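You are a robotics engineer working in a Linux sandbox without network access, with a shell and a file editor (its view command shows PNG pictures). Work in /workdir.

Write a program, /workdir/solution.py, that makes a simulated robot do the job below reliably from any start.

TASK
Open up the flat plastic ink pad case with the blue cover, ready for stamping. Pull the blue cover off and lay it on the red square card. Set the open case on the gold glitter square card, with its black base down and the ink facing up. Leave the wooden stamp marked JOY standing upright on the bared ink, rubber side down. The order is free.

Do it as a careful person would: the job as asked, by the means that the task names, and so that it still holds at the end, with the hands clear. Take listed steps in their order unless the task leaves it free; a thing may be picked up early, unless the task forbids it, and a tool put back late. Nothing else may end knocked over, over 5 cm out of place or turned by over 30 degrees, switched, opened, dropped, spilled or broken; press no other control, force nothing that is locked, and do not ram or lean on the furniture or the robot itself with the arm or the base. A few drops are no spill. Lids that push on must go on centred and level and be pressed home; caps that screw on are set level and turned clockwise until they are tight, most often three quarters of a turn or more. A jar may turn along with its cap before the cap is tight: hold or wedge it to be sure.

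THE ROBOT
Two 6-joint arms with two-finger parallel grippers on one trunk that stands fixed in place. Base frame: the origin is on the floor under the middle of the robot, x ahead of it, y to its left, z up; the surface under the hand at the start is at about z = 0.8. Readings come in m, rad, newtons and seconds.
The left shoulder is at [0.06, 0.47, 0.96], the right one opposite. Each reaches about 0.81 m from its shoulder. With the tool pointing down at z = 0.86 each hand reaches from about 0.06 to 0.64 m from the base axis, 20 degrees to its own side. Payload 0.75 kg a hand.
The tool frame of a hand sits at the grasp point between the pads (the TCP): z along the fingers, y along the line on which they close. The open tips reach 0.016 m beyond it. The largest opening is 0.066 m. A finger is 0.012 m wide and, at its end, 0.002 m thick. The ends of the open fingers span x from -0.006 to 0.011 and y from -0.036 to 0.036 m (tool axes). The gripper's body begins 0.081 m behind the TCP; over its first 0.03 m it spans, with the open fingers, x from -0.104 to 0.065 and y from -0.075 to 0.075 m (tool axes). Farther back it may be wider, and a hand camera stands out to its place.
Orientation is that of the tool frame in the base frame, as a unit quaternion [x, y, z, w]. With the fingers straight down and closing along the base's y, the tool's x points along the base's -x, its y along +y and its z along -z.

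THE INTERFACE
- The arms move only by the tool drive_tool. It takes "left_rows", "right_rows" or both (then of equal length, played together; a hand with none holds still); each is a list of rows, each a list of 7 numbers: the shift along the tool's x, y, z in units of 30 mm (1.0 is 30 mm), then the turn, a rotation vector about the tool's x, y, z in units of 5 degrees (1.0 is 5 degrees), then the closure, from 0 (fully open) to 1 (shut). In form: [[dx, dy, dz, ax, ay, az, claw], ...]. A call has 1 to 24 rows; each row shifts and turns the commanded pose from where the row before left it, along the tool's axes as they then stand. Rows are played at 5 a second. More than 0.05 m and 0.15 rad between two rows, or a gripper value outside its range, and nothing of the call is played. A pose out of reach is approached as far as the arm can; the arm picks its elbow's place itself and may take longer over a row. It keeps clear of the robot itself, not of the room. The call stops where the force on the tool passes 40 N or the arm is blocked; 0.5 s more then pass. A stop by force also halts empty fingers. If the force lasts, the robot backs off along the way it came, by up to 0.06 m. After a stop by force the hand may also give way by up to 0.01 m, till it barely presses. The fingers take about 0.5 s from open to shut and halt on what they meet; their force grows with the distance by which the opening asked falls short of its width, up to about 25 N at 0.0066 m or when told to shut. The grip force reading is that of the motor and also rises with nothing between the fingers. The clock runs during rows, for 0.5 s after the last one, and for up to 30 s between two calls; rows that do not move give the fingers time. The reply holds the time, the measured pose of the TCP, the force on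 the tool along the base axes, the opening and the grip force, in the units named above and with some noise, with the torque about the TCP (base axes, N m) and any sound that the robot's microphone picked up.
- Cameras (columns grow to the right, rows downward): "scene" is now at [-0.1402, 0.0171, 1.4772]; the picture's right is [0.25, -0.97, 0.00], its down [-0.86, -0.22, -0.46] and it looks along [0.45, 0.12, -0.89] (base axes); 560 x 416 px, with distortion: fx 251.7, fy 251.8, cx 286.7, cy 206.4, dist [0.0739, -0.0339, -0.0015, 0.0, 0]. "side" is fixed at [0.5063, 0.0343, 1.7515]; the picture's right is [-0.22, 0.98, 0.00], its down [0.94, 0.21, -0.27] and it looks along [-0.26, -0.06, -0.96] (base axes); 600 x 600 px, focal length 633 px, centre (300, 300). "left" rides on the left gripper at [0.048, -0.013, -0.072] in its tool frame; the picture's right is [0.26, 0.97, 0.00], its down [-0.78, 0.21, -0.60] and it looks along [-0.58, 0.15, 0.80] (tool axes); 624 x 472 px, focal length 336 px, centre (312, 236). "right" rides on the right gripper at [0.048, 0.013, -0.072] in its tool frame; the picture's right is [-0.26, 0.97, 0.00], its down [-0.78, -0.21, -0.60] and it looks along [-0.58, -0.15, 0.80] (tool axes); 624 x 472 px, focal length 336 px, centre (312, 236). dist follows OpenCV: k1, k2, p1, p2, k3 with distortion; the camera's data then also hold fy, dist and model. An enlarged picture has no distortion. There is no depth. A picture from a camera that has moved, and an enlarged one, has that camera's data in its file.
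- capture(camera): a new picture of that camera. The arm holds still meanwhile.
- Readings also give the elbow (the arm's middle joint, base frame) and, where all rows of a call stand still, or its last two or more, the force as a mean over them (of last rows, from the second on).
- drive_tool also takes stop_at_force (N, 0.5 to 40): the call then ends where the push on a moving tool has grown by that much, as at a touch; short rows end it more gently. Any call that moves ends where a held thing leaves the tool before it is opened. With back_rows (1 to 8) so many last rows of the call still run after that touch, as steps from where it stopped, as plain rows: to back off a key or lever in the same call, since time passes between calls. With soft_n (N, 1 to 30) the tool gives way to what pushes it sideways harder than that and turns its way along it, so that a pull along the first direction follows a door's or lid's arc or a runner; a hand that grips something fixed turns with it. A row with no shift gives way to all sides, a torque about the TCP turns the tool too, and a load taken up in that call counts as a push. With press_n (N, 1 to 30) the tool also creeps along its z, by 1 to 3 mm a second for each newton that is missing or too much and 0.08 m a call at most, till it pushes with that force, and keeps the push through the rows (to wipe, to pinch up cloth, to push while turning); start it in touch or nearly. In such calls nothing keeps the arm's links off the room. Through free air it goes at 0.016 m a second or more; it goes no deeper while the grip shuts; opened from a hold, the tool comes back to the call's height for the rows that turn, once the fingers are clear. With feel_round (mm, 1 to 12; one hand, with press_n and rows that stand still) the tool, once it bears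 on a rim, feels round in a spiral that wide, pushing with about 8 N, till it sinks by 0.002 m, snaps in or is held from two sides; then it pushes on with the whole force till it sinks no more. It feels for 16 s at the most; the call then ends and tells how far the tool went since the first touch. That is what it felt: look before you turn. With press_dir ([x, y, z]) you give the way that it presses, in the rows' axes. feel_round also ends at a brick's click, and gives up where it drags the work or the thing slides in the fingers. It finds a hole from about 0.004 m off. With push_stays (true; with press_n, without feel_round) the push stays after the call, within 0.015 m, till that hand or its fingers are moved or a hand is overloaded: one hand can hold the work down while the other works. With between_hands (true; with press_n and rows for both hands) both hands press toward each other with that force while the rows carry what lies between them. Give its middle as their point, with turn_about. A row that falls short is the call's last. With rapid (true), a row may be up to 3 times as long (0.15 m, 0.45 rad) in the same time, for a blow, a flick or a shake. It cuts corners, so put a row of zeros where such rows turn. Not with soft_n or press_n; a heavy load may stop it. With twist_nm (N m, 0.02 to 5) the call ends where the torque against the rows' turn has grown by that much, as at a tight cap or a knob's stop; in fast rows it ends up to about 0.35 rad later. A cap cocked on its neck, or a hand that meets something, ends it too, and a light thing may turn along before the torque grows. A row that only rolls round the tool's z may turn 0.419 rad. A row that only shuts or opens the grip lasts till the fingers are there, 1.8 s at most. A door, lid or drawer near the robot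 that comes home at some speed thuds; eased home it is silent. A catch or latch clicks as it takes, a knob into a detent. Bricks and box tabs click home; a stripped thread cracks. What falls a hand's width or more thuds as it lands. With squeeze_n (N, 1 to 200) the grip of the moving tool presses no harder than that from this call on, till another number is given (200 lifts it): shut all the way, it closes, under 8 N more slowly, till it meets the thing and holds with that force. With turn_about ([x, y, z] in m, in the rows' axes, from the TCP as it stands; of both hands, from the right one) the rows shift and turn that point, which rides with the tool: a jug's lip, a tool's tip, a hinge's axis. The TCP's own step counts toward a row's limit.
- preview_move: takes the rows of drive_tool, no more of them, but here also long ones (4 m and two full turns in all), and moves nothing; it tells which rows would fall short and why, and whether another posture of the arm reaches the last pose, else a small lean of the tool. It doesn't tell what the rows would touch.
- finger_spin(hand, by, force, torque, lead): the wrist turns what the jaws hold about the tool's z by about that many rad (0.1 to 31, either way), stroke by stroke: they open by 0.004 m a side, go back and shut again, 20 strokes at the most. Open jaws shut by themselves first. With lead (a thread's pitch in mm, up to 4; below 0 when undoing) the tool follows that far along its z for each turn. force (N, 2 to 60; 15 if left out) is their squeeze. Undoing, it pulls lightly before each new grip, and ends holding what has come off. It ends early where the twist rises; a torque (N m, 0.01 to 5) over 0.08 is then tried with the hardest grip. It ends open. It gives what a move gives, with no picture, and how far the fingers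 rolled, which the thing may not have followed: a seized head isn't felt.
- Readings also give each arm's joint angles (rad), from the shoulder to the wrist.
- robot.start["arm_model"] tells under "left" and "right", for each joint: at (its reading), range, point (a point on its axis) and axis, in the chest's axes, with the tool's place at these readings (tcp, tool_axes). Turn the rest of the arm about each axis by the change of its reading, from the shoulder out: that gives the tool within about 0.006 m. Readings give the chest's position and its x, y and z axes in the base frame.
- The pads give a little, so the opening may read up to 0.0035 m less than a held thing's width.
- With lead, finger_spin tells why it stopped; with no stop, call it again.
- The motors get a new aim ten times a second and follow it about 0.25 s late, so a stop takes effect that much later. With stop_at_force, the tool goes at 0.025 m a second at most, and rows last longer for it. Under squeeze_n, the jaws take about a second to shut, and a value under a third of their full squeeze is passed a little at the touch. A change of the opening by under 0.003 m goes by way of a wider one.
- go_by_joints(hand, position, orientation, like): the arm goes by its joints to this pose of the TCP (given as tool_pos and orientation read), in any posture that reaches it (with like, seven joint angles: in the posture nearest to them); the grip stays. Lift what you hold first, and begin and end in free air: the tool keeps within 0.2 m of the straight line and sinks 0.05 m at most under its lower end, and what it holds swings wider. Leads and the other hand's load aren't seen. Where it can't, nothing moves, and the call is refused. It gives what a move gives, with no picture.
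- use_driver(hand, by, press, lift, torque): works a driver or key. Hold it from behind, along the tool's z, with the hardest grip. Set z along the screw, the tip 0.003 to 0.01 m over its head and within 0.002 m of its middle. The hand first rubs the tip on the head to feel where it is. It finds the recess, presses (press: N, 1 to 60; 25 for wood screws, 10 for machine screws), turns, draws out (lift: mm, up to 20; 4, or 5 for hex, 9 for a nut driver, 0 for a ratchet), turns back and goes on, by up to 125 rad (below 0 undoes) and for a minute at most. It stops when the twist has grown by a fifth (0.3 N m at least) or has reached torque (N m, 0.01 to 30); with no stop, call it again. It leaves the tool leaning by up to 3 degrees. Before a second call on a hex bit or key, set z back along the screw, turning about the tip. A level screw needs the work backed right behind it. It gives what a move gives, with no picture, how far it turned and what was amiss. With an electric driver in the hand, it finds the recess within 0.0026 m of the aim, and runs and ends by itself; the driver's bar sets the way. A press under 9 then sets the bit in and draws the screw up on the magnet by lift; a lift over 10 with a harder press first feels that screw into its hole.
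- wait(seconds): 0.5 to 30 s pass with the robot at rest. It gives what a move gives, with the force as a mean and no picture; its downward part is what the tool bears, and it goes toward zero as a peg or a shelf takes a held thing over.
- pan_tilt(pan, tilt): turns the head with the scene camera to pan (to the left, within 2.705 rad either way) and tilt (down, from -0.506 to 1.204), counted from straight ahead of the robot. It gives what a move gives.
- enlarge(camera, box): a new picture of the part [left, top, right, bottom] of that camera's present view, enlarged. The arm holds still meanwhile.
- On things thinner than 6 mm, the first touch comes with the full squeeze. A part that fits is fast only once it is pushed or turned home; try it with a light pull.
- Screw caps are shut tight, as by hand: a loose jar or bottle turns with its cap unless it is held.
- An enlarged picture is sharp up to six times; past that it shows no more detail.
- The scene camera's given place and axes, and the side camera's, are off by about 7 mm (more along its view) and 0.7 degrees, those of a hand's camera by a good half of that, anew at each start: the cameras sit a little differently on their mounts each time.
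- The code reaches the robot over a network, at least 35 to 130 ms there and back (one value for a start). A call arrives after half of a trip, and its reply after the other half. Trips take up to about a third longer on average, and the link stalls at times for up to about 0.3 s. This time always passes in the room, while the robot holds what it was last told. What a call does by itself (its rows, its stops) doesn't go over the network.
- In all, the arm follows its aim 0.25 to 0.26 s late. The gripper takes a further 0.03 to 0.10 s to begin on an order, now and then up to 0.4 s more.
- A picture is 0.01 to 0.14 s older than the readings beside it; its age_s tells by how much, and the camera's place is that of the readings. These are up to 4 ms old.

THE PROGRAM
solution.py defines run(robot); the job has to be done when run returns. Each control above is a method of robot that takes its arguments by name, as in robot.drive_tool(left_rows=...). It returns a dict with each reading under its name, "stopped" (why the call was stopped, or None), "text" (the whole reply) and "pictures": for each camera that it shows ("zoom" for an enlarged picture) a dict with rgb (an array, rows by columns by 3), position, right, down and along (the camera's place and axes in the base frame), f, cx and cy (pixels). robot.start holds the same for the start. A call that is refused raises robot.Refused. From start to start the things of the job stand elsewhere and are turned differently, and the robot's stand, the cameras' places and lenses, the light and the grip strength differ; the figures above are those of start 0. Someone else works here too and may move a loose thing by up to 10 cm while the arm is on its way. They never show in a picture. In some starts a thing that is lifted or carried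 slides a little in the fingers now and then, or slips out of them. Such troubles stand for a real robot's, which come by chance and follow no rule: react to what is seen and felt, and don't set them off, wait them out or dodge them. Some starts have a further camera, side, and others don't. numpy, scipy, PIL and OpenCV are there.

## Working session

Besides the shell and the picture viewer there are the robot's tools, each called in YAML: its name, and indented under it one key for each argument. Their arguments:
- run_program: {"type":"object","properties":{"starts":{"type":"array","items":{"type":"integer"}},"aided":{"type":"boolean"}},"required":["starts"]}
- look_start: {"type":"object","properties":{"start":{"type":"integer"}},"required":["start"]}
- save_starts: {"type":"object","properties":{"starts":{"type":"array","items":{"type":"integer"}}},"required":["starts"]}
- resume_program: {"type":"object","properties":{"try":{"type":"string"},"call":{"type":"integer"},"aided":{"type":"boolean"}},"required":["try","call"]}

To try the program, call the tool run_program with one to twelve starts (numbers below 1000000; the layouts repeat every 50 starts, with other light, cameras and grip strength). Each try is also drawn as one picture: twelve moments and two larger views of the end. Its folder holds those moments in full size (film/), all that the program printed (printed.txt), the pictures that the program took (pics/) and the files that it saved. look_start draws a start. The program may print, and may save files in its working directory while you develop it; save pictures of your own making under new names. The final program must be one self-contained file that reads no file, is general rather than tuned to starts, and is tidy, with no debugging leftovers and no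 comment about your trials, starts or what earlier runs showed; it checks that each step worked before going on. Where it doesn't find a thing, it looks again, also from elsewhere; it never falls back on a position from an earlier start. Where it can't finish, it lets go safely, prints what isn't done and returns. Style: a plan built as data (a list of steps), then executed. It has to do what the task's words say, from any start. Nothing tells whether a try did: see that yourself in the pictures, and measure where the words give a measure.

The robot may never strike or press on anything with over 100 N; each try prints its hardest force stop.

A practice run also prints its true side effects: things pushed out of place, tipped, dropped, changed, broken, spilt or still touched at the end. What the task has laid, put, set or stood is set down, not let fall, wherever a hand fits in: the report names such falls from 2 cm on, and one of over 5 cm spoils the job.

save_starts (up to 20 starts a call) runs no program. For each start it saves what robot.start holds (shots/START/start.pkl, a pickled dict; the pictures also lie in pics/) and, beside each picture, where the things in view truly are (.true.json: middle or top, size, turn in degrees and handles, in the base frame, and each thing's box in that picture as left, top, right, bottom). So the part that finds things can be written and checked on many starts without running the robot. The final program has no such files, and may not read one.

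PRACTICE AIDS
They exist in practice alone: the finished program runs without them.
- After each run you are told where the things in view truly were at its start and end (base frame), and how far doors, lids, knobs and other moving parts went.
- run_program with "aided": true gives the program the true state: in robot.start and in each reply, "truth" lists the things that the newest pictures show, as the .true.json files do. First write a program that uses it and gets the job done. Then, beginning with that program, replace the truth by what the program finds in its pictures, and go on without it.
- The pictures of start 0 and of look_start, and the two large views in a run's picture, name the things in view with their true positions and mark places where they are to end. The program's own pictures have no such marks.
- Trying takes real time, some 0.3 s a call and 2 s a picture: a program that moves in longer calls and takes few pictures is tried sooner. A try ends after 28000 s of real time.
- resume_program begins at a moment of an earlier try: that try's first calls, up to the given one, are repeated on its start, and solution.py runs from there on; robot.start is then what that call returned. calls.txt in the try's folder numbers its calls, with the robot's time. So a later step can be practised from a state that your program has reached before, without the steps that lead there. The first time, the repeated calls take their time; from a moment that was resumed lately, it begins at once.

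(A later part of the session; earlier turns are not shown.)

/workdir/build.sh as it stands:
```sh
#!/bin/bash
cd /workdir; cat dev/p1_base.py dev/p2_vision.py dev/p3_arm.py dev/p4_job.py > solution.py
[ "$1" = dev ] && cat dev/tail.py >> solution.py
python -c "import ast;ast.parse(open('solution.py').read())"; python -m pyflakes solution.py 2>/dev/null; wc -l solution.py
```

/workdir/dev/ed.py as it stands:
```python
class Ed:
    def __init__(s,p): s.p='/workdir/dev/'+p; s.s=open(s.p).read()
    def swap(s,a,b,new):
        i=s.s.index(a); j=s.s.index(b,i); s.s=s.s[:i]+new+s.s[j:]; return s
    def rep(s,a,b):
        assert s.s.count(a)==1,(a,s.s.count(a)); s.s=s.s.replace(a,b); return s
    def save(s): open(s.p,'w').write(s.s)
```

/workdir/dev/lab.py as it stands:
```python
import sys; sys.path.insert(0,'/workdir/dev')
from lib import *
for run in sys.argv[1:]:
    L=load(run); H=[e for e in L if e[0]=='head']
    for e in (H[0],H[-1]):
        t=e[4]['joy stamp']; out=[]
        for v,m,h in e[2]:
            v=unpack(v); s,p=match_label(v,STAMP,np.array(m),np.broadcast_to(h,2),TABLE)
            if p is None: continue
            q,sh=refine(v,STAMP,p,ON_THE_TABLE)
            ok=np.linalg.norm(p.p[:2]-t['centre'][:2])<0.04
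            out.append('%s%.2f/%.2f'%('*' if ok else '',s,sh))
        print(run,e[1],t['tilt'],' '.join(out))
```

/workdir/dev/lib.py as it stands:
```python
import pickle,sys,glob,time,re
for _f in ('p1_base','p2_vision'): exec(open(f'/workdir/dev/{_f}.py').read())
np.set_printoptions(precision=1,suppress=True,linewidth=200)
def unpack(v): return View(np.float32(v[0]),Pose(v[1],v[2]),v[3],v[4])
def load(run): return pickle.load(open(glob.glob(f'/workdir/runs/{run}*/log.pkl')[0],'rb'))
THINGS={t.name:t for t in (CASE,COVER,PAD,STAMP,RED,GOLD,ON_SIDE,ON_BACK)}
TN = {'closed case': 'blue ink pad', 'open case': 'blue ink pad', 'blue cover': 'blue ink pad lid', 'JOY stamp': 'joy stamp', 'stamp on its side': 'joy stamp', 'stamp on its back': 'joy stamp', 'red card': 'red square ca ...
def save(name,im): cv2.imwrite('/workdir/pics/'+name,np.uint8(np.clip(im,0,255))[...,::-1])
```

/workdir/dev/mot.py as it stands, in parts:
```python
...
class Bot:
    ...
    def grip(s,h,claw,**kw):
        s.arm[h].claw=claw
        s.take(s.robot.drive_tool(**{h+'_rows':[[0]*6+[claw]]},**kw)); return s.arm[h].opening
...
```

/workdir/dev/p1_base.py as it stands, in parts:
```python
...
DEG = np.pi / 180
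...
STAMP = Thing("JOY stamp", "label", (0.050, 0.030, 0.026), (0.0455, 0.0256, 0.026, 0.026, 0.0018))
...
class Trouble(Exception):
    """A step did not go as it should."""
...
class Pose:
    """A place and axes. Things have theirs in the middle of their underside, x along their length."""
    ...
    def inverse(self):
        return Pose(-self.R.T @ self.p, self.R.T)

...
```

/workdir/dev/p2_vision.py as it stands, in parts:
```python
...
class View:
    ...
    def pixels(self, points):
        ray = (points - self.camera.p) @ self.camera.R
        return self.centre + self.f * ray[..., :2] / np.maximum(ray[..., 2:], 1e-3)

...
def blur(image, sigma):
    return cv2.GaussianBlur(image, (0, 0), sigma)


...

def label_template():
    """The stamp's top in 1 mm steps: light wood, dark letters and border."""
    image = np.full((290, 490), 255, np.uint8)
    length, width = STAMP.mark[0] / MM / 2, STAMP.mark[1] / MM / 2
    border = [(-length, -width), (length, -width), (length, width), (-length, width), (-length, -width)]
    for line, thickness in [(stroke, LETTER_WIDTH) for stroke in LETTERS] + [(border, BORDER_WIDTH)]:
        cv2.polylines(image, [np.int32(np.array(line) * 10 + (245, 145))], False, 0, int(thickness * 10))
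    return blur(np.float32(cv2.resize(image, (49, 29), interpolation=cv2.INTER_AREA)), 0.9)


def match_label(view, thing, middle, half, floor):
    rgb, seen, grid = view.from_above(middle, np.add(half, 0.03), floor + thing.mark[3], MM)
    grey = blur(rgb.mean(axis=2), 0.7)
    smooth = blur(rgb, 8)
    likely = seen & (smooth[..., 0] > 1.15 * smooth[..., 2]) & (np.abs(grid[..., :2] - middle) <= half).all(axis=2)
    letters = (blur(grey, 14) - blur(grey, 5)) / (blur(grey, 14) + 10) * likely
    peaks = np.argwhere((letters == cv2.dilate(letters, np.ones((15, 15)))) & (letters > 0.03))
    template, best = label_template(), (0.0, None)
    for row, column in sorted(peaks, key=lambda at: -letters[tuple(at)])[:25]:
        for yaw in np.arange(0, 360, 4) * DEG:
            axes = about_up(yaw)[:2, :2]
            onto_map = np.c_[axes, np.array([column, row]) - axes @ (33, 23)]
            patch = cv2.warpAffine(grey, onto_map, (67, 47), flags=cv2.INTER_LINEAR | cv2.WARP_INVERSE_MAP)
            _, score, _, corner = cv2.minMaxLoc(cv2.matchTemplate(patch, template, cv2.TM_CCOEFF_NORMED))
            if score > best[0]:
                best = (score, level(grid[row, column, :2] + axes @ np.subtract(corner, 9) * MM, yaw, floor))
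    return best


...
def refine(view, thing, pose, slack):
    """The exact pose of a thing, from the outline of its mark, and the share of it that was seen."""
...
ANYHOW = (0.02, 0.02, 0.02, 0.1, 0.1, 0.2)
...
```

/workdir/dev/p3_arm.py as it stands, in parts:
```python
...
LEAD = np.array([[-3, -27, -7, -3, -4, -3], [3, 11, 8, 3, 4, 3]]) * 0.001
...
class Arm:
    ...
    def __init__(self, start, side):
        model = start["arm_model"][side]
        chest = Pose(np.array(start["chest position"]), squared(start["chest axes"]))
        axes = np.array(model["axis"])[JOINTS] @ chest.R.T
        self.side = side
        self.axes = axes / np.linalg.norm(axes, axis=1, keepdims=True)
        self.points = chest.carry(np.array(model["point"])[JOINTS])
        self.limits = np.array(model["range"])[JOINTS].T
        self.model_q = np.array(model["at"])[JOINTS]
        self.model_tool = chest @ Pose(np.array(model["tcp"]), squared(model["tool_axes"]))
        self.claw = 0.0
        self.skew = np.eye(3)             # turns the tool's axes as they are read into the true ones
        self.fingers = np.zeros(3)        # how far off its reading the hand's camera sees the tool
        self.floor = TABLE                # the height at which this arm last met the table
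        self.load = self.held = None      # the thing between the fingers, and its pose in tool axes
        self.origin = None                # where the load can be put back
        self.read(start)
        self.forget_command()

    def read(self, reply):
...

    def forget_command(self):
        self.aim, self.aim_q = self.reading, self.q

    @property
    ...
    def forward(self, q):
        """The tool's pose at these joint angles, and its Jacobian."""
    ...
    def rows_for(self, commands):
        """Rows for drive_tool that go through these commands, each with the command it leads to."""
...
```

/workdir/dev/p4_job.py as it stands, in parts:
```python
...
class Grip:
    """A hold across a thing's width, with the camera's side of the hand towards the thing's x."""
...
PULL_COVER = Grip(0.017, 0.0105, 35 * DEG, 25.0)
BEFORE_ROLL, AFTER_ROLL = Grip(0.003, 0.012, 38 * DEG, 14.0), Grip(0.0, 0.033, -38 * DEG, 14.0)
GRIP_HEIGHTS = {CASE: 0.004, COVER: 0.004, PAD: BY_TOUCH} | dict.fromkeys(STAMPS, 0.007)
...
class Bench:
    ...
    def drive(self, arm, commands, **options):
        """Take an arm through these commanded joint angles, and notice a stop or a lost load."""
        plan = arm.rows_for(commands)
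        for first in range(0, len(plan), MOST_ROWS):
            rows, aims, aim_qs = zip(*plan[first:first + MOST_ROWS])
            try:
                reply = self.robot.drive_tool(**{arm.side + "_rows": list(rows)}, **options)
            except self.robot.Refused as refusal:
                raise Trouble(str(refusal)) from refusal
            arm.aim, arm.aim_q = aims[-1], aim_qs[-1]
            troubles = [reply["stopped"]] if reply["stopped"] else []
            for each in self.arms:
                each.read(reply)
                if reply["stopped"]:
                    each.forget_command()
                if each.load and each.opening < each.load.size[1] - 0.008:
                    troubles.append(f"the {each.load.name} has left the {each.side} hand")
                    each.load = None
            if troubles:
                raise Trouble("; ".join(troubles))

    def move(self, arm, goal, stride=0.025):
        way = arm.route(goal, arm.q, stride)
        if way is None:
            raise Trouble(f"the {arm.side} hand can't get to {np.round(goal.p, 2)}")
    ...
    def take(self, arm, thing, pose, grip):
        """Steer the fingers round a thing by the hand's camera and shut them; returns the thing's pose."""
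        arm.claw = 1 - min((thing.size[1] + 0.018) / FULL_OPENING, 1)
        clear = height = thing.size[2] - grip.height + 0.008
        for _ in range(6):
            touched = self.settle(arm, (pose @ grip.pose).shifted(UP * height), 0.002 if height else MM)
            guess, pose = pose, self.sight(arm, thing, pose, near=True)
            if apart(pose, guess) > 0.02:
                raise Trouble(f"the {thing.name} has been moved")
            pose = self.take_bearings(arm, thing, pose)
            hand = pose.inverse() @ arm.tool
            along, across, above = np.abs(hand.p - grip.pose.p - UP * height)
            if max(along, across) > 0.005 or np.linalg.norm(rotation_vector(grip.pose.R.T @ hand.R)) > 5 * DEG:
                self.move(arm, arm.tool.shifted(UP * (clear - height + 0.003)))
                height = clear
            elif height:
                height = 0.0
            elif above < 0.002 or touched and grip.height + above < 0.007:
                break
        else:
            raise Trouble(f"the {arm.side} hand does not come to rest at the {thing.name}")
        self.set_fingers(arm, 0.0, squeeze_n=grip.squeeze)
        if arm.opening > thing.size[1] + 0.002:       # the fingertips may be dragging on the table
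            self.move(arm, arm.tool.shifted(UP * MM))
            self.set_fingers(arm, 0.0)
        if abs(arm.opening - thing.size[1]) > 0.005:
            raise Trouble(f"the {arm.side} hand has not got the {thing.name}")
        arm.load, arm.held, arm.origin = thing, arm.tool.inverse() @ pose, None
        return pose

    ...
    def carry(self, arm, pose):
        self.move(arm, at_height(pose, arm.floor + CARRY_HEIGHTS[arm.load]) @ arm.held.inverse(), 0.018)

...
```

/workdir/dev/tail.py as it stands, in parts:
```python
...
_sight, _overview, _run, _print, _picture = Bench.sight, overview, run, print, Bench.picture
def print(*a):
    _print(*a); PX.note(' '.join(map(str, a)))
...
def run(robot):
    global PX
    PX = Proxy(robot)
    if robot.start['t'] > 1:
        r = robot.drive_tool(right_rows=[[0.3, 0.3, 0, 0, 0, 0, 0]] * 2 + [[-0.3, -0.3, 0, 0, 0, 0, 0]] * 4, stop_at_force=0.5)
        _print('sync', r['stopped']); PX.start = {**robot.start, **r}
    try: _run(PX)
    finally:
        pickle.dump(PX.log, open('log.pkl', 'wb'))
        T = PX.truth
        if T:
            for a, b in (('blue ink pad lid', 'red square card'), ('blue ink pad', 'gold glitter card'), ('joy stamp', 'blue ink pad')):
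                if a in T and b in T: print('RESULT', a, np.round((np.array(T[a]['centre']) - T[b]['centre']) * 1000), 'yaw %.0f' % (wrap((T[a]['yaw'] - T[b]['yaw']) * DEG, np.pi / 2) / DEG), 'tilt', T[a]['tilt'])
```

run_program:
  starts: [2]
  aided: true

```text
start 2: the program ran to its end; ended at 12 s after 44 calls; force stops 0; side effects: none; picture: runs/022_start2/film.png
truly, at the start (base frame, m): blue ink pad middle [0.42, 0.07, 0.807], turned -90.0 degrees; red square card middle [0.305, 0.23, 0.8], turned 24.0 degrees; gold glitter card middle [0.387, -0.061, 0.8], turned -83.0 degrees; joy stamp middle [0.298, -0.122, 0.813], turned -169.0 degrees; blue ink pad lid middle [0.42, 0.07, 0.812], turned -90.0 degrees; teal sparkle pen middle [0.477, -0.315, 0.806], turned 92.0 degrees; silver sparkle pen middle [0.514, -0.318, 0.806], turned 95.0 degrees; small acrylic block middle [0.562, 0.042, 0.809], turned -75.0 degrees; teal pen cap middle [0.479, -0.37, 0.806], turned 92.0 degrees; medium silver snowflake middle [0.577, 0.052, 0.804], turned -88.0 degrees; gold sparkle pen middle [0.551, -0.322, 0.806], turned 98.0 degrees; large acrylic block middle [0.505, 0.325, 0.806], turned -82.0 degrees; silver pen cap middle [0.519, -0.374, 0.806], turned 95.0 degrees; glue nozzle middle [0.617, 0.062, 0.816], turned -5.0 degrees; fine-tip glue bottle middle [0.614, 0.022, 0.816], turned -5.0 degrees; wax picker middle [0.585, -0.297, 0.804], turned -3.0 degrees
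truly, at the end (base frame, m): blue ink pad middle [0.42, 0.07, 0.807], turned -90.0 degrees; red square card middle [0.305, 0.23, 0.8], turned 24.0 degrees; gold glitter card middle [0.387, -0.061, 0.8], turned -83.0 degrees; joy stamp middle [0.298, -0.122, 0.813], turned -169.0 degrees; teal sparkle pen middle [0.477, -0.315, 0.806], turned 92.0 degrees; teal pen cap middle [0.479, -0.37, 0.806], turned 92.0 degrees; large acrylic block middle [0.505, 0.325, 0.806], turned -82.0 degrees; silver sparkle pen middle [0.514, -0.318, 0.806], turned 95.0 degrees; silver pen cap middle [0.519, -0.374, 0.806], turned 95.0 degrees; gold sparkle pen middle [0.551, -0.322, 0.806], turned 98.0 degrees; white background card middle [0.52, 0.45, 0.8], turned -94.0 degrees; gold pen cap middle [0.558, -0.377, 0.806], turned 98.0 degrees; medium snowflake die middle [0.495, -0.475, 0.8], turned -90.0 degrees; wax picker middle [0.585, -0.297, 0.804], turned -3.0 degrees; red stopper pin middle [0.548, -0.195, 0.802], turned -165.0 degrees; cream note card middle [0.605, 0.325, 0.8], turned -87.0 degrees
dict_keys(['stopped', 'text', 'every row is in reach', 'truth', 'pictures']) every row is in reach
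0.24 -0.1 0 20 9 []
0.28 -0.1 0 20 9 []
0.32 -0.1 0 20 9 []
0.36 -0.1 0 20 9 []
0.24 -0.1 -45 20 8 [('8', "robot's body", -13)]
0.28 -0.1 -45 20 8 []
0.32 -0.1 -45 20 8 []
0.36 -0.1 -45 20 8 []
0.24 -0.1 45 20 10 [('10', "robot's body", -16)]
0.28 -0.1 45 20 10 []
0.32 -0.1 45 20 10 []
0.36 -0.1 45 20 10 []
0.24 -0.1 0 32 9 [('9', "robot's body", -11)]
0.28 -0.1 0 32 9 [('9', "robot's body", -12)]
0.32 -0.1 0 32 9 [('9', "robot's body", -12)]
0.36 -0.1 0 32 9 []
0.24 -0.1 -45 32 8 [('8', "robot's body", -1)]
0.28 -0.1 -45 32 8 [('8', "robot's body", -13)]
0.32 -0.1 -45 32 8 []
0.36 -0.1 -45 32 8 []
0.24 -0.1 45 32 10 [('10', "robot's body", -2)]
0.28 -0.1 45 32 10 [('10', "robot's body", -9)]
0.32 -0.1 45 32 10 []
0.36 -0.1 45 32 10 []
0.24 -0.1 0 38 9 [('9', "robot's body", 5)]
0.28 -0.1 0 38 9 [('9', "robot's body", 5)]
0.32 -0.1 0 38 9 [('9', "robot's body", 5)]
0.36 -0.1 0 38 9 []
0.24 -0.1 -45 38 8 [('8', "robot's body", 5)]
0.28 -0.1 -45 38 8 [('8', "robot's body", 2)]
0.32 -0.1 -45 38 8 []
0.36 -0.1 -45 38 8 []
0.24 -0.1 45 38 10 [('10', "robot's body", 7)]
0.28 -0.1 45 38 10 [('10', "robot's body", 7)]
0.32 -0.1 45 38 10 []
0.36 -0.1 45 38 10 []
0.24 -0.1 180 -38 10 [('10', "robot's body", -3)]
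0.28 -0.1 180 -38 10 [('10', "robot's body", -6)]
0.32 -0.1 180 -38 10 []
0.36 -0.1 180 -38 10 []
0.24 -0.3 0 38 9 [('9', "robot's body", 7)]
0.24 0.0 0 38 9 [('9', "robot's body", 3)]
RESULT blue ink pad lid [ 115. -160.   12.] yaw -24 tilt 0
RESULT blue ink pad [ 33. 131.   7.] yaw -7 tilt 0
RESULT joy stamp [-122. -192.    6.] yaw 11 tilt 0
```

```bash
cd /workdir && python - <<'E'
import sys; sys.path.insert(0,'dev')
from ed import Ed
e=Ed('p4_job.py')
e.rep("Grip(0.003, 0.012, 38 * DEG, 14.0), Grip(0.0, 0.033, -38 * DEG, 14.0)","Grip(0.003, 0.013, 35 * DEG, 14.0), Grip(0.0, 0.034, -39 * DEG, 14.0)")
e.rep("touched and grip.height + above < 0.007:","touched and grip.height + above < max(0.007, thing.size[2] - 0.011):")
e.rep('''            if troubles:
                raise Trouble("; ".join(troubles))
''','''            if troubles:
                raise Trouble("; ".join(troubles))
            if "out of reach" in reply["text"]:       # the robot has cut the command short
                arm.aim_q = arm.q + np.clip(arm.aim_q - arm.q, *LEAD)
                arm.aim = arm.forward(arm.aim_q)[0]
''')
e.save()
e=Ed('tail.py')
e.swap("        r = robot.drive_tool(right_rows=[[0.3","    try: _run","""        for h in ('left', 'right'):
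            try: robot.go_by_joints(hand=h, position=list(robot.start[h + '_tool_pos']), orientation=list(robot.start[h + '_orientation']), like=list(robot.start[h + '_joint angles']))
            except robot.Refused as x: _print('sync', x)
""")
e.save()
E
./build.sh dev; sed -n '/    def drive/,/    def move/p' dev/p4_job.py; sed -n '105,112p' runs/021_start2/calls.txt; head -3 runs/021_start2/calls.txt; grep -n "" runs/021_start2/calls.txt | sed -n '212,222p'
```

```text
1126 solution.py
    def drive(self, arm, commands, **options):
        """Take an arm through these commanded joint angles, and notice a stop or a lost load."""
        plan = arm.rows_for(commands)
        for first in range(0, len(plan), MOST_ROWS):
            rows, aims, aim_qs = zip(*plan[first:first + MOST_ROWS])
            try:
                reply = self.robot.drive_tool(**{arm.side + "_rows": list(rows)}, **options)
            except self.robot.Refused as refusal:
                raise Trouble(str(refusal)) from refusal
            arm.aim, arm.aim_q = aims[-1], aim_qs[-1]
            troubles = [reply["stopped"]] if reply["stopped"] else []
            for each in self.arms:
                each.read(reply)
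                if reply["stopped"]:
                    each.forget_command()
                if each.load and each.opening < each.load.size[1] - 0.008:
                    troubles.append(f"the {each.load.name} has left the {each.side} hand")
                    each.load = None
            if troubles:
                raise Trouble("; ".join(troubles))
            if "out of reach" in reply["text"]:       # the robot has cut the command short
                arm.aim_q = arm.q + np.clip(arm.aim_q - arm.q, *LEAD)
                arm.aim = arm.forward(arm.aim_q)[0]

    def move(self, arm, goal, stride=0.025):
105 168.2 s drive_tool
106 170.6 s drive_tool
107 171.6 s drive_tool
108 171.7 s capture
109 173.3 s drive_tool
110 178.7 s drive_tool
111 182.3 s drive_tool
112 183.3 s drive_tool
1 0.1 s capture
2 4.3 s drive_tool
3 4.4 s capture
212:212 313.2 s drive_tool
213:213 314.8 s drive_tool
214:214 317.4 s drive_tool
215:215 318.5 s pan_tilt
216:216 318.5 s capture
217:217 318.6 s enlarge
218:218 318.7 s enlarge
219:219 318.8 s enlarge
220:220 342.3 s drive_tool
221:221 347.2 s drive_tool
222:222 347.3 s capture
```

```bash
cd /workdir && python - <<'E'
import sys; sys.path.insert(0,'dev')
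from ed import Ed
e=Ed('p4_job.py')
e.rep('''            if "out of reach" in reply["text"]:       # the robot has cut the command short
                arm.aim_q = arm.q + np.clip(arm.aim_q - arm.q, *LEAD)
                arm.aim = arm.forward(arm.aim_q)[0]
''','''            cut_short |= "out of reach" in reply["text"]
        if cut_short:
            arm.assume_command(np.clip(arm.aim_q - arm.q, *LEAD))
''')
e.rep("        plan = arm.rows_for(commands)\n","        plan, cut_short = arm.rows_for(commands), False\n")
e.rep("each.forget_command()","each.assume_command(0.0)")
e.save()
e=Ed('p3_arm.py')
e.rep("        self.forget_command()\n","        self.assume_command(0.0)\n")
e.rep('''    def forget_command(self):
        self.aim, self.aim_q = self.reading, self.q
''','''    def assume_command(self, lead):
        """The robot has set the command itself: take it to lead the joints by this much."""
        self.aim_q = self.q + lead
        self.aim = self.reading @ self.forward(self.q)[0].inverse() @ self.forward(self.aim_q)[0]
''')
e.save()
E
./build.sh dev
```

```text
1128 solution.py
```

resume_program:
  try: "021_start2"
  call: 214
  aided: true

```text
start 2: the program ran to its end; ended at 838 s after 315 calls; force stops 0; side effects: none; picture: runs/023_start2/film.png
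truly, at the start (base frame, m): blue ink pad middle [0.42, 0.07, 0.807], turned -90.0 degrees; red square card middle [0.305, 0.23, 0.8], turned 24.0 degrees; gold glitter card middle [0.387, -0.061, 0.8], turned -83.0 degrees; joy stamp middle [0.298, -0.122, 0.813], turned -169.0 degrees; blue ink pad lid middle [0.42, 0.07, 0.812], turned -90.0 degrees; teal sparkle pen middle [0.477, -0.315, 0.806], turned 92.0 degrees; silver sparkle pen middle [0.514, -0.318, 0.806], turned 95.0 degrees; small acrylic block middle [0.562, 0.042, 0.809], turned -75.0 degrees; teal pen cap middle [0.479, -0.37, 0.806], turned 92.0 degrees; medium silver snowflake middle [0.577, 0.052, 0.804], turned -88.0 degrees; gold sparkle pen middle [0.551, -0.322, 0.806], turned 98.0 degrees; large acrylic block middle [0.505, 0.325, 0.806], turned -82.0 degrees; silver pen cap middle [0.519, -0.374, 0.806], turned 95.0 degrees; glue nozzle middle [0.617, 0.062, 0.816], turned -5.0 degrees; fine-tip glue bottle middle [0.614, 0.022, 0.816], turned -5.0 degrees; wax picker middle [0.585, -0.297, 0.804], turned -3.0 degrees
truly, at the end (base frame, m): blue ink pad middle [0.393, -0.109, 0.807], turned -87.0 degrees; red square card middle [0.305, 0.231, 0.8], turned 25.0 degrees; gold glitter card middle [0.388, -0.061, 0.8], turned -83.0 degrees; joy stamp middle [0.388, -0.058, 0.821], turned -84.0 degrees; teal sparkle pen middle [0.477, -0.315, 0.806], turned 92.0 degrees; teal pen cap middle [0.479, -0.37, 0.806], turned 92.0 degrees; large acrylic block middle [0.505, 0.325, 0.806], turned -82.0 degrees; silver sparkle pen middle [0.514, -0.318, 0.806], turned 95.0 degrees; blue ink pad lid middle [0.307, 0.231, 0.806], turned -155.0 degrees; silver pen cap middle [0.519, -0.374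, 0.806], turned 95.0 degrees; gold sparkle pen middle [0.551, -0.322, 0.806], turned 98.0 degrees; gold pen cap middle [0.558, -0.377, 0.806], turned 98.0 degrees; white background card middle [0.52, 0.45, 0.8], turned -94.0 degrees; medium snowflake die middle [0.495, -0.475, 0.8], turned -90.0 degrees; wax picker middle [0.585, -0.297, 0.804], turned -3.0 degrees; cream note card middle [0.605, 0.325, 0.8], turned -87.0 degrees
truly, parts that move: die press crank turns from 0 (shut) to 1440 (open) degrees: 0 at the start, 0 to 0 on the way, 0 at the end
Step: stand the stamp up if it has fallen over
Trouble: the right hand does not come to rest at the stamp on its side
Step: stand the stamp up if it has fallen over
Trouble: the right hand does not come to rest at the stamp on its side
Step: stand the stamp up if it has fallen over
Step: stand the JOY stamp on the ink
Trouble: the right hand does not come to rest at the JOY stamp
Step: stand the JOY stamp on the ink
Trouble: the right hand does not come to rest at the JOY stamp
Step: stand the JOY stamp on the ink
Step: set the open case on the gold card
Trouble: the left hand does not see the JOY stamp
Step: set the open case on the gold card
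Trouble: the left hand does not see the JOY stamp
Step: set the open case on the gold card
Trouble: the left hand does not see the JOY stamp
Step: set the open case on the gold card
Trouble: the left hand does not see the JOY stamp
Step: set the open case on the gold card
Trouble: the left hand does not see the JOY stamp
Step: set the open case on the gold card
Trouble: the left hand does not see the JOY stamp
Step: set the open case on the gold card
Trouble: the left hand does not see the JOY stamp
Step: stand the JOY stamp on the ink
Trouble: the right hand does not see the JOY stamp
Step: stand the JOY stamp on the ink
Trouble: the right hand does not see the JOY stamp
Step: stand the JOY stamp on the ink
Trouble: the right hand does not see the JOY stamp
Step: stand the JOY stamp on the ink
Trouble: the right hand does not see the JOY stamp
Not done: set the open case on the gold card; stand the JOY stamp on the ink
RESULT blue ink pad lid [2. 0. 6.] yaw 0 tilt 0
RESULT blue ink pad [  5. -48.   7.] yaw -4 tilt 0
RESULT joy stamp [-5. 51. 14.] yaw 3 tilt 22
```

```bash
cd /workdir && grep -E "^ *[0-9]+ " runs/023_start2/trace.txt | awk '$1>=7 && $1<=45' | grep -v HEAD | cut -c1-130; grep -c "out of reach" runs/023_start2/trace.txt; echo ...; grep -E "^ *[0-9]+ " runs/023_start2/trace.txt | awk '/Step: stand the JOY/{c++} c==3' | cut -c1-140 | head -64
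```

```text
  9 Step: stand the stamp up if it has fallen over
 10   r 24 rows -> [ 304.3 -202.   946.8] op 65.9 F [-13.4 -14.9  -3.3] | other z 1035.2 op 65.9 
 11   r 21 rows -> [231.1 -90.6 879.3] op 65.9 F [ 2.6 16.4 -3.6] | other z 1034.9 op 65.9 
 12 SEE r stamp on its side [248.  -75.1 800. ] yaw -18.0 tilt [0. 0.] | off [ 6.4 17.8  0. ] | true [249, -85, 815] y-110 t90
 13   r  3 rows -> [237.5 -73.8 850. ] op 65.9 F [ -3.6 -11.8   2.5] | other z 1034.8 op 65.9 
 14   r  1 rows -> [238.4 -73.5 855.4] op 65.9 F [ 1.6  5.8 -6.2] | other z 1034.8 op 65.9 
 15   r  1 rows -> [238.1 -74.7 847.5] op 65.9 F [ -2.6 -13.7   2.4] | other z 1034.7 op 65.9 
 16 SEE r stamp on its side [247.1 -75.7 800. ] yaw -20.0 tilt [0. 0.] | off [-1.5  0.1  0. ] | true [249, -85, 815] y-110 t90
 17   r  2 rows -> [236.8 -75.6 824. ] op 65.9 F [0.8 3.2 4.8] | other z 1034.7 op 65.9 
 18   r  2 rows -> [237.5 -75.4 829.1] op 65.9 F [ 0.6 -3.  -9.1] | other z 1034.4 op 65.9 
 19   r  1 rows -> [236.9 -76.4 823.2] op 65.9 F [-2.2 -7.4  3.5] | other z 1034.4 op 65.9 
 20 SEE r stamp on its side [246.6 -75.6 800. ] yaw -20.0 tilt [0. 0.] | off [-0.5  0.1  0. ] | true [249, -85, 815] y-110 t90
 21   r  2 rows -> [236.4 -75.4 829.6] op 65.9 F [ 2.8 11.7 -6.9] | other z 1034.3 op 65.9 
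 22   r  1 rows -> [235.9 -76.1 819.7] op 65.9 F [ -2.6 -14.3   4. ] | other z 1034.3 op 65.9 
 23 SEE r stamp on its side [246.1 -75.5 800. ] yaw -20.0 tilt [0. 0.] | off [-0.5  0.1  0. ] | true [249, -85, 815] y-110 t90
 24   r  2 rows -> [236.  -75.7 828.5] op 65.9 F [ 2.8 16.2 -6.7] | other z 1034.2 op 65.9 
 25   r  1 rows -> [235.4 -76.7 820.3] op 65.9 F [ -1.4 -16.1   1.7] | other z 1034.2 op 65.9 
 26 SEE r stamp on its side [245.7 -75.4 800. ] yaw -20.0 tilt [0. 0.] | off [-0.5  0.1  0. ] | true [249, -85, 815] y-110 t90
 27   r  2 rows -> [235.8 -72.9 830.6] op 65.9 F [ 1.8  5.9 -8.8] | other z 1034.2 op 65.9 
 28   r  1 rows -> [234.8 -74.  822.7] op 65.9 F [-1.8 -7.3  4.5] | other z 1034.1 op 65.9 
 29 SEE r stamp on its side [246.2 -75.3 800. ] yaw -20.0 tilt [0. 0.] | off [0.5 0.1 0. ] | true [249, -85, 815] y-110 t90
 30   r  2 rows -> [234.7 -75.9 829.7] op 65.9 F [ 2.6 15.4 -7.6] | other z 1034.1 op 65.9 
 31   r  1 rows -> [235.6 -73.  829.5] op 65.9 F [ 0.4  4.8 -4.3] | other z 1034.0 op 65.9 
 32   r  1 rows -> [235.4 -73.5 823.4] op 65.9 F [-2.2 -5.6  4.4] | other z 1034.0 op 65.9 
 33 SEE r stamp on its side [246.8 -75.3 800. ] yaw -20.0 tilt [0. 0.] | off [0.5 0.1 0. ] | true [249, -85, 815] y-110 t90
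 33 Trouble: the right hand does not come to rest at the stamp on its side
 34   r  5 rows -> [213.2 -67.6 883.8] op 65.9 F [  1.9  -0.8 -10. ] | other z 1034.0 op 65.9 
 35   r 24 rows -> [ 319.1 -227.2  966.6] op 65.9 F [14.2 11.2 -0.2] | other z 1033.8 op 65.9 
 36   r 15 rows -> [ 388.5 -330.7 1026.5] op 65.9 F [14.5  2.   3.3] | other z 1033.7 op 65.9 
 41 Step: stand the stamp up if it has fallen over
 42   r 24 rows -> [ 306.8 -194.5  943.9] op 65.9 F [-11.8 -13.9  -1.9] | other z 1033.3 op 65.9 
 43   r 21 rows -> [237.8 -75.4 876.6] op 65.9 F [ 3.6 18.4 -3.9] | other z 1033.2 op 65.9 
 44 SEE r stamp on its side [248.  -74.8 800. ] yaw -19.0 tilt [0. 0.] | off [-0.5  0.9  0. ] | true [249, -85, 815] y-110 t90
 45   r  2 rows -> [237.  -74.2 849.5] op 65.9 F [1.5 3.5 5.5] | other z 1033.2 op 65.9 
0
...
174 Step: stand the JOY stamp on the ink
175   r 13 rows -> [249.1 -87.1 877.3] op 65.9 F [ -5.  -10.7   1.5] | other z 1032.7 op 65.9 
176 SEE r JOY stamp [252.  -76.2 803.1] yaw 68.7 tilt [1.3 0. ] | off [-1.4 -0.5  3.1] | true [256, -86, 813] y-111 t0
177   r  2 rows -> [249.2 -86.5 848.1] op 48.1 F [1.3 2.9 6.8] | other z 1032.7 op 65.9 
178   r  2 rows -> [249.6 -86.8 855.7] op 48.1 F [-0.7  0.7 -9.6] | other z 1032.7 op 65.9 
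179   r  1 rows -> [248.8 -88.2 846.8] op 48.1 F [-5.5 -9.7  3.7] | other z 1032.7 op 65.9 
180 SEE r JOY stamp [252.5 -77.6 802.6] yaw 68.6 tilt [ 0.6 -1.1] | off [-1.2 -1.4 -0.7] | true [256, -86, 813] y-111 t0
181   r  2 rows -> [248.3 -90.1 821.1] op 48.1 F [1.9 2.5 4.4] | other z 1032.7 op 65.9 
182   r  2 rows -> [250.  -89.1 829.6] op 48.1 F [-2.6  1.1 -7.8] | other z 1032.7 op 65.9 
183   r  1 rows -> [248.5 -90.5 822.3] op 48.1 F [-3.4 -6.5  6.3] | other z 1032.7 op 65.9 
184 SEE r JOY stamp [253.2 -80.7 802.1] yaw 68.5 tilt [-1.6  1.4] | off [ 0.3 -2.3 -0.3] | true [256, -86, 813] y-111 t0
185   r  3 rows -> [249.4 -90.  821.2] op 29.4 F [-4.7 -8.7  3.8] | other z 1032.7 op 65.9 
186   r  3 rows -> [246.9 -92.4 845.5] op 29.4 F [ -2.1  -1.1 -10.4] | other z 1032.7 op 65.9 
187 SEE r JOY stamp [249.8 -82.3 826.9] yaw 68.8 tilt [0.7 0.6] | off [-0.2  0.5  0.5] | true [253, -88, 837] y-110 t1
188   r 10 rows -> [383.3  -4.6 834.3] op 29.4 F [-13.5 -12.7   1.3] | other z 1032.7 op 65.9 
189 SEE r open case [385.9 -56.7 796.6] yaw 93.9 tilt [-0. -0.] | off [-3.8 -3.5 -5.6] | true [390, -62, 807] y-85 t0
190   r  4 rows -> [385.8 -71.6 836.6] op 29.4 F [14.2 12.5 -6. ] | other z 1032.7 op 65.9 
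191 SEE r JOY stamp [382.5 -61.5 817.9] yaw 94.1 tilt [3.9 0.2] | off [-1.4 -0.3 -0.1] | true [387, -65, 832] y-85 t2
192   r  2 rows -> [387.1 -71.  831.9] op 29.4 F [14.3 11.2 -5.7] | other z 1032.7 op 65.9 
193   r  2 rows -> [386.1 -70.  836.3] op 29.4 F [-1.8 -1.6 -9.5] | other z 1032.7 op 65.9 
194   r  1 rows -> [385.8 -68.7 838.2] op 29.4 F [-2.4 -2.3 -8.6] | other z 1032.7 op 65.9 
195   r  1 rows -> [384.2 -68.9 830.7] op 29.2 F [-7.3 -6.6  6.4] | other z 1032.7 op 65.9 
196   r  1 rows -> [385.2 -67.1 828.9] op 29.4 F [-11.7  -9.4  10. ] | other z 1032.7 op 65.9 
197   r  1 rows -> [385.7 -66.2 826. ] op 29.4 F [-10.2  -6.7  10. ] | other z 1032.7 op 65.9 
198   r  1 rows -> [386.1 -65.4 824.1] op 29.2 F [-13.5 -10.4  13.5] | other z 1032.7 op 65.9 
199   r  1 rows -> [386.3 -65.2 824. ] op 29.2 F [-9.  -5.1 14. ] | other z 1032.7 op 65.9 
200   r  1 rows -> [386.8 -64.9 822.9] op 29.4 F [-9.2 -7.4 16.6] | other z 1032.7 op 65.9 
201   r  1 rows -> [386.7 -64.5 820.7] op 29.4 F [-9.5 -7.  16.4] | other z 1032.7 op 65.9 
202   r  1 rows -> [387.5 -63.8 820. ] op 29.4 F [-4.5 -1.4 17.4] | other z 1032.7 op 65.9 
203   r  1 rows -> [387.8 -63.6 819.7] op 29.2 F [-11.5  -6.8  19.6] | other z 1032.7 op 65.9 
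204   r  1 rows -> [388.1 -63.4 819.4] op 29.2 F [-13.   -9.6  21.1] | other z 1032.7 op 65.9 
205   r  1 rows -> [387.7 -63.7 819.7] op 29.2 F [-0.5  0.1  3.5] | other z 1032.7 op 65.9 
206   r  1 rows -> [387.8 -63.8 819.6] op 29.2 F [6.6 5.9 4.2] | other z 1032.7 op 65.9 
207   r  3 rows -> [386.5 -65.7 818.8] op 48.3 F [-6.2 -6.   4. ] | other z 1032.7 op 65.9 
208   r  5 rows -> [389. -89. 878.] op 48.3 F [-2.  -0.1 -8.1] | other z 1032.7 op 65.9 
209   r 10 rows -> [ 389.5 -330.  1025.7] op 65.9 F [-0.6  1.9 -8.5] | other z 1032.7 op 65.9 
214 HEAD JOY stamp [386.7 -61.8 800. ] yaw -71.6 tilt [-0.  0.] | true [388, -58, 821] y-84 t22
214 HEAD open case [ 387.1 -118.3  800. ] yaw 92.7 tilt [0. 0.] | true [393, -109, 807] y-87 t0
214 HEAD blue cover [299.7 223.9 800. ] yaw 25.0 tilt [0. 0.] | true [307, 231, 806] y-155 t0
214 HEAD red card [297.1 223.4 800. ] yaw 24.8 tilt [-0.  0.] | true [305, 231, 800] y25 t0
214 HEAD gold card [381. -70. 800.] yaw 7.0 tilt [0. 0.] | true [388, -61, 800] y-83 t0
214 Step: set the open case on the gold card
215   l 16 rows -> [388.6 -30.7 872. ] op 65.9 F [-10.3  14.7   0.8] | other z 1030.4 op 65.9 
216 SEE l JOY stamp None | off None | true [388, -58, 821] y-84 t22
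216 Trouble: the left hand does not see the JOY stamp
217   l  5 rows -> [380.8  -9.1 926.5] op 65.9 F [ 0.  -0.4 -7.7] | other z 1030.8 op 65.9 
218   l 12 rows -> [ 387.6  329.3 1026.5] op 65.9 F [ 1.7 -0.7 -8.2] | other z 1031.1 op 65.9 
223 HEAD JOY stamp [386.7 -61.7 800. ] yaw -71.5 tilt [-0.  0.] | true [388, -58, 821] y-84 t22
223 HEAD open case [ 387.2 -118.2  800. ] yaw 92.7 tilt [0. 0.] | true [393, -109, 807] y-87 t0
223 HEAD blue cover [299.7 223.9 800. ] yaw 25.0 tilt [0. 0.] | true [307, 231, 806] y-155 t0
223 HEAD red card [296.8 223.3 800. ] yaw 24.7 tilt [-0. -0.] | true [305, 231, 800] y25 t0
223 HEAD gold card [381. -70. 800.] yaw 7.0 tilt [0. 0.] | true [388, -61, 800] y-83 t0
223 Step: set the open case on the gold card
224   l 16 rows -> [387.1 -31.8 871.7] op 65.9 F [-10.1  15.3   1. ] | other z 1032.2 op 65.9 
225 SEE l JOY stamp None | off None | true [388, -58, 821] y-84 t22
225 Trouble: the left hand does not see the JOY stamp
226   l  5 rows -> [379.1 -10.7 927.9] op 65.9 F [ 1.2 -1.6 -9.5] | other z 1032.4 op 65.9 
227   l 12 rows -> [ 389.1  330.1 1027.9] op 65.9 F [ 1.3 -1.  -8.2] | other z 1032.6 op 65.9 
232 HEAD JOY stamp [386.8 -61.8 800. ] yaw -71.6 tilt [-0.  0.] | true [388, -58, 821] y-84 t22
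232 HEAD open case [ 387.2 -118.3  800. ] yaw 92.7 tilt [0. 0.] | true [393, -109, 807] y-87 t0
232 HEAD blue cover [299.7 223.9 800. ] yaw 25.0 tilt [0. 0.] | true [307, 231, 806] y-155 t0
232 HEAD red card [296.8 223.3 800. ] yaw 24.7 tilt [-0. -0.] | true [305, 231, 800] y25 t0
232 HEAD gold card [381. -70. 800.] yaw 7.0 tilt [0. 0.] | true [388, -61, 800] y-83 t0
232 Step: set the open case on the gold card
```

```bash
cd /workdir && python - <<'E'
import sys; sys.path.insert(0,'dev')
from lib import *
L=load('023_start2'); ims=[]
for e in L:
    if e[0]=='hand' and e[1] in (189,191): print(e[1], e[-1]['blue ink pad']['centre'])
H=[e for e in L if e[0]=='hand' and e[3]=='JOY stamp' and e[6] is None]
for e in (H[0],H[-1]):
    v=unpack(e[2]); g=Pose(*e[4])
    s,p=match_label(v,STAMP,g.p[:2],np.array([.12,.12]),g.p[2]); q,sh=refine(v,STAMP,p,ANYHOW)
    print(e[1],s,p.p*1000,p.yaw/DEG,'->',q.p*1000,q.yaw/DEG,q.tilt/DEG,sh,e[-1]['joy stamp'])
    im=v.rgb.copy()
    for P,c in ((p,(255,0,0)),(q,(0,255,0))):
        pts=v.pixels(P.carry(np.array([[a*.02275,b*.0128,.026] for a,b in((1,1),(1,-1),(-1,-1),(-1,1))])))
        cv2.polylines(im,[np.int32(pts)],True,c,1)
    ims.append(im)
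e=[e for e in L if e[0]=='hand' and e[1]==191][0]; ims.append(unpack(e[2]).rgb)
save('m.png',np.hstack(ims))
E
```

```text
189 [0.39, -0.062, 0.807]
191 [0.393, -0.103, 0.807]
216 0.5872470140457153 [386.5 -59.3 800. ] -87.99999999999999 -> [387.1 -59.1 810.8] -81.38512940711338 3.6982511746843842 0.7586206896551724 {'name': 'joy stamp', 'centre': [0.388, -0.058, 0.821], 'size': [0.05, 0.03, 0.026], 'yaw': -84.0, 'tilt': 22, 'foot_top_z': [0.799, 0.842]}
306 0.49180683493614197 [363.9 -31.  800. ] -167.99999999999997 -> [363.3 -28.6 800.4] -166.10879073263408 0.11912542845449861 0.04 {'name': 'joy stamp', 'centre': [0.388, -0.058, 0.821], 'size': [0.05, 0.03, 0.026], 'yaw': -84.0, 'tilt': 22, 'foot_top_z': [0.799, 0.842]}
```

View /workdir/pics/m.png

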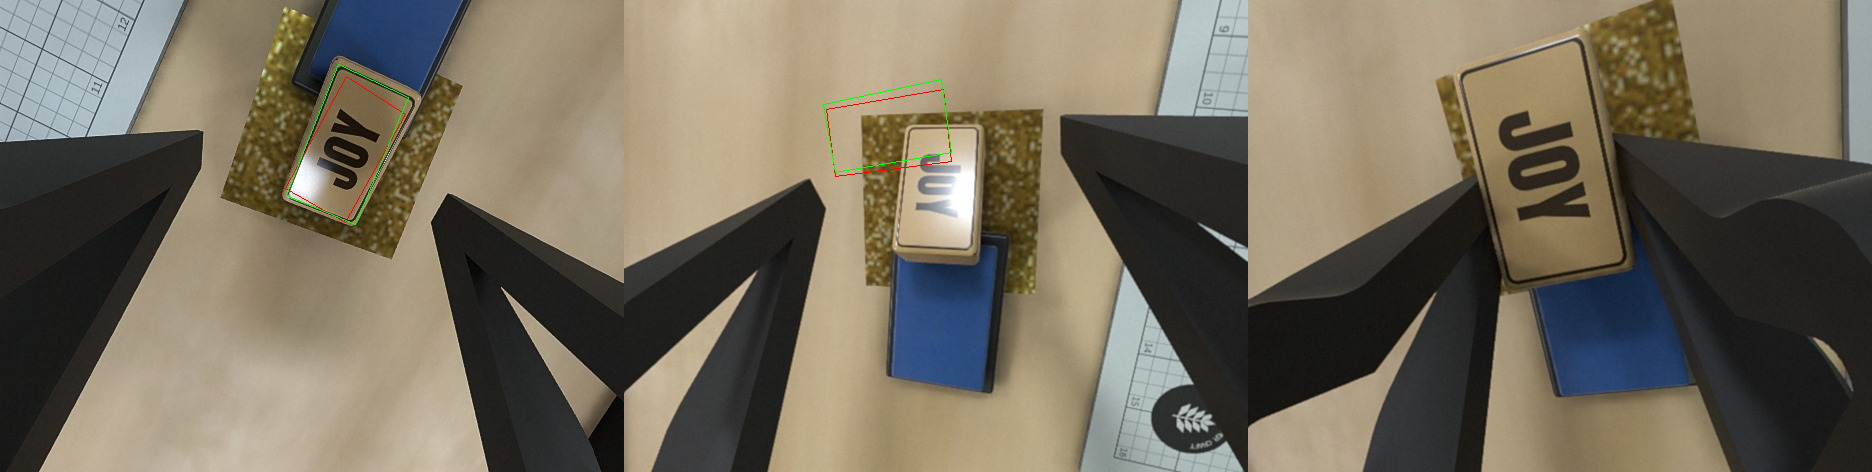

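```bash
cd /workdir && cat > dev/lab2.py <<'E'
import sys; sys.path.insert(0,'/workdir/dev')
from lib import *
out=[]
for run in sys.argv[1:]:
    L=load(run); s_=run+': '; done=set()
    for e in L:
        if e[0]!='hand' or e[3]!='JOY stamp': continue
        key=tuple(np.round(e[2][1],2))
        if key in done: continue
        done.add(key)
        v=unpack(e[2]); g=Pose(*e[4]); t=e[-1]['joy stamp']
        s,p=match_label(v,STAMP,g.p[:2],np.array([.12,.12]),g.p[2])
        if p is None: s_+=' None'; continue
        q,sh=refine(v,STAMP,p,ANYHOW); ok=np.linalg.norm(p.p[:2]-t['centre'][:2])<0.02
        s_+=' %s%.2f/%.1f'%('' if ok else '!',s,sh)
    print(s_)
E
R="016_start2 016_start4 016_start7 017_start8 017_start9 017_start12 017_start13 017_start14 019_start15 020_start0 023_start2"
python dev/lab2.py $R > /tmp/a.txt &
cp dev/p2_vision.py /tmp/p2_old.py; sleep 3; python - <<'E'
import sys; sys.path.insert(0,'dev')
from ed import Ed
e=Ed('p2_vision.py')
e.rep('''    return blur(np.float32(cv2.resize(image, (49, 29), interpolation=cv2.INTER_AREA)), 0.9)
''','''    return detail(blur(np.float32(cv2.resize(image, (49, 29), interpolation=cv2.INTER_AREA)), 0.9))
''')
e.rep('''def label_template():''','''def detail(image):
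    """An image without its broad shading and glare."""
    return image - blur(image, 4)


def label_template():''')
e.rep("    likely = seen & (smooth[..., 0] > 1.15 * smooth[..., 2]) & (np.abs(grid[..., :2] - middle) <= half).all(axis=2)\n",
"    wooden = (smooth[..., 0] > 1.15 * smooth[..., 2]) | (smooth[..., 0] > np.maximum(smooth[..., 2], 180))\n    likely = seen & wooden & (np.abs(grid[..., :2] - middle) <= half).all(axis=2)\n")
e.rep("    template, best = label_template(), (0.0, None)\n","    image, template, best = detail(grey), label_template(), (0.0, None)\n")
e.rep("cv2.warpAffine(grey, onto_map","cv2.warpAffine(image, onto_map")
e.save()
E
python dev/lab2.py $R > /tmp/b.txt; wait; cat /tmp/a.txt; echo; cat /tmp/b.txt; python dev/lab.py 016_start{0,3} 017_start{8,11,15}
```

```text
016_start2:  0.95/1.0 0.85/1.0 0.82/1.0 0.62/1.0 0.71/1.0
016_start4:  0.94/1.0 0.84/1.0 0.85/1.0 0.65/1.0 !0.45/0.0
016_start7:  !0.59/0.0 0.86/1.0 0.83/0.9 0.83/1.0 0.76/1.0 0.53/1.0
017_start8:  0.93/1.0 !0.55/0.0 0.95/1.0 0.83/1.0 0.84/1.0 0.69/1.0 0.74/0.9
017_start9:  0.90/1.0 0.88/1.0 0.93/1.0 0.83/1.0 0.79/1.0 0.64/1.0
017_start12:  0.95/1.0 0.78/1.0 0.75/1.0 0.66/1.0
017_start13:  0.90/1.0 0.95/1.0 0.74/1.0 0.87/1.0 0.68/1.0 0.65/1.0
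017_start14:  0.94/1.0 0.85/1.0 0.79/1.0 !0.43/0.1
019_start15:  0.88/1.0 0.83/1.0 0.85/1.0 0.66/1.0 0.71/0.9
020_start0:  0.90/1.0 0.82/1.0 0.81/1.0 0.72/1.0
023_start2:  0.90/1.0 0.85/1.0 0.78/1.0 0.86/1.0 0.74/1.0 0.59/0.8 !0.50/0.1

016_start2:  0.92/1.0 0.86/1.0 0.89/1.0 0.71/1.0 0.78/1.0
016_start4:  0.89/1.0 0.91/1.0 0.91/1.0 0.85/1.0 !0.34/0.0
016_start7:  0.41/0.5 0.86/1.0 0.87/0.9 0.90/1.0 0.82/1.0 0.63/1.0
017_start8:  0.92/1.0 0.49/0.4 0.92/1.0 0.91/1.0 0.89/1.0 0.87/1.0 0.81/0.9
017_start9:  0.88/1.0 0.86/1.0 0.92/1.0 0.89/1.0 0.90/1.0 0.86/1.0
017_start12:  0.92/1.0 0.88/1.0 0.89/1.0 0.78/1.0
017_start13:  0.89/1.0 0.89/1.0 0.89/1.0 0.87/1.0 0.87/1.0 0.90/1.0
017_start14:  0.91/1.0 0.85/1.0 0.84/1.0 !0.35/0.0
019_start15:  0.83/1.0 0.89/1.0 0.90/1.0 0.86/1.0 0.75/0.9
020_start0:  0.86/1.0 0.86/1.0 0.90/1.0 0.88/1.0
023_start2:  0.87/1.0 0.89/1.0 0.86/1.0 0.88/1.0 0.89/1.0 0.49/0.8 !0.39/0.1
016_start0 11 0 *0.81/0.92 0.36/0.15 0.41/0.00
016_start0 208 0 *0.81/0.92 0.37/0.19 0.44/0.27 0.43/0.29 0.42/0.30 0.39/0.10 0.40/0.00 *0.76/0.83 0.36/0.00 *0.77/0.91 0.40/0.00 0.39/0.03 0.47/0.00 0.40/0.00 0.35/0.00
016_start3 11 0 *0.87/0.88 0.40/0.00 0.39/0.00
016_start3 228 0 *0.86/0.93 *0.85/0.93 0.40/0.00 0.41/0.00 0.35/0.00 0.43/0.36 0.55/1.00 *0.88/0.72 0.35/0.07 0.44/0.33 0.41/0.22 0.46/0.04 0.52/0.00 0.36/0.13 0.45/0.03
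017_start8 11 0 *0.85/0.92 0.36/0.18 0.40/0.00
017_start8 198 0 *0.89/1.00 *0.89/1.00 0.46/0.04
017_start11 11 0 0.41/0.11 *0.86/0.81 0.41/0.00
017_start11 190 0 *0.85/0.55 *0.85/0.52 0.39/0.12
017_start15 11 0 *0.77/0.79 0.40/0.00 0.41/0.00
017_start15 308 90 0.41/0.25 *0.34/0.00 0.41/0.00
```

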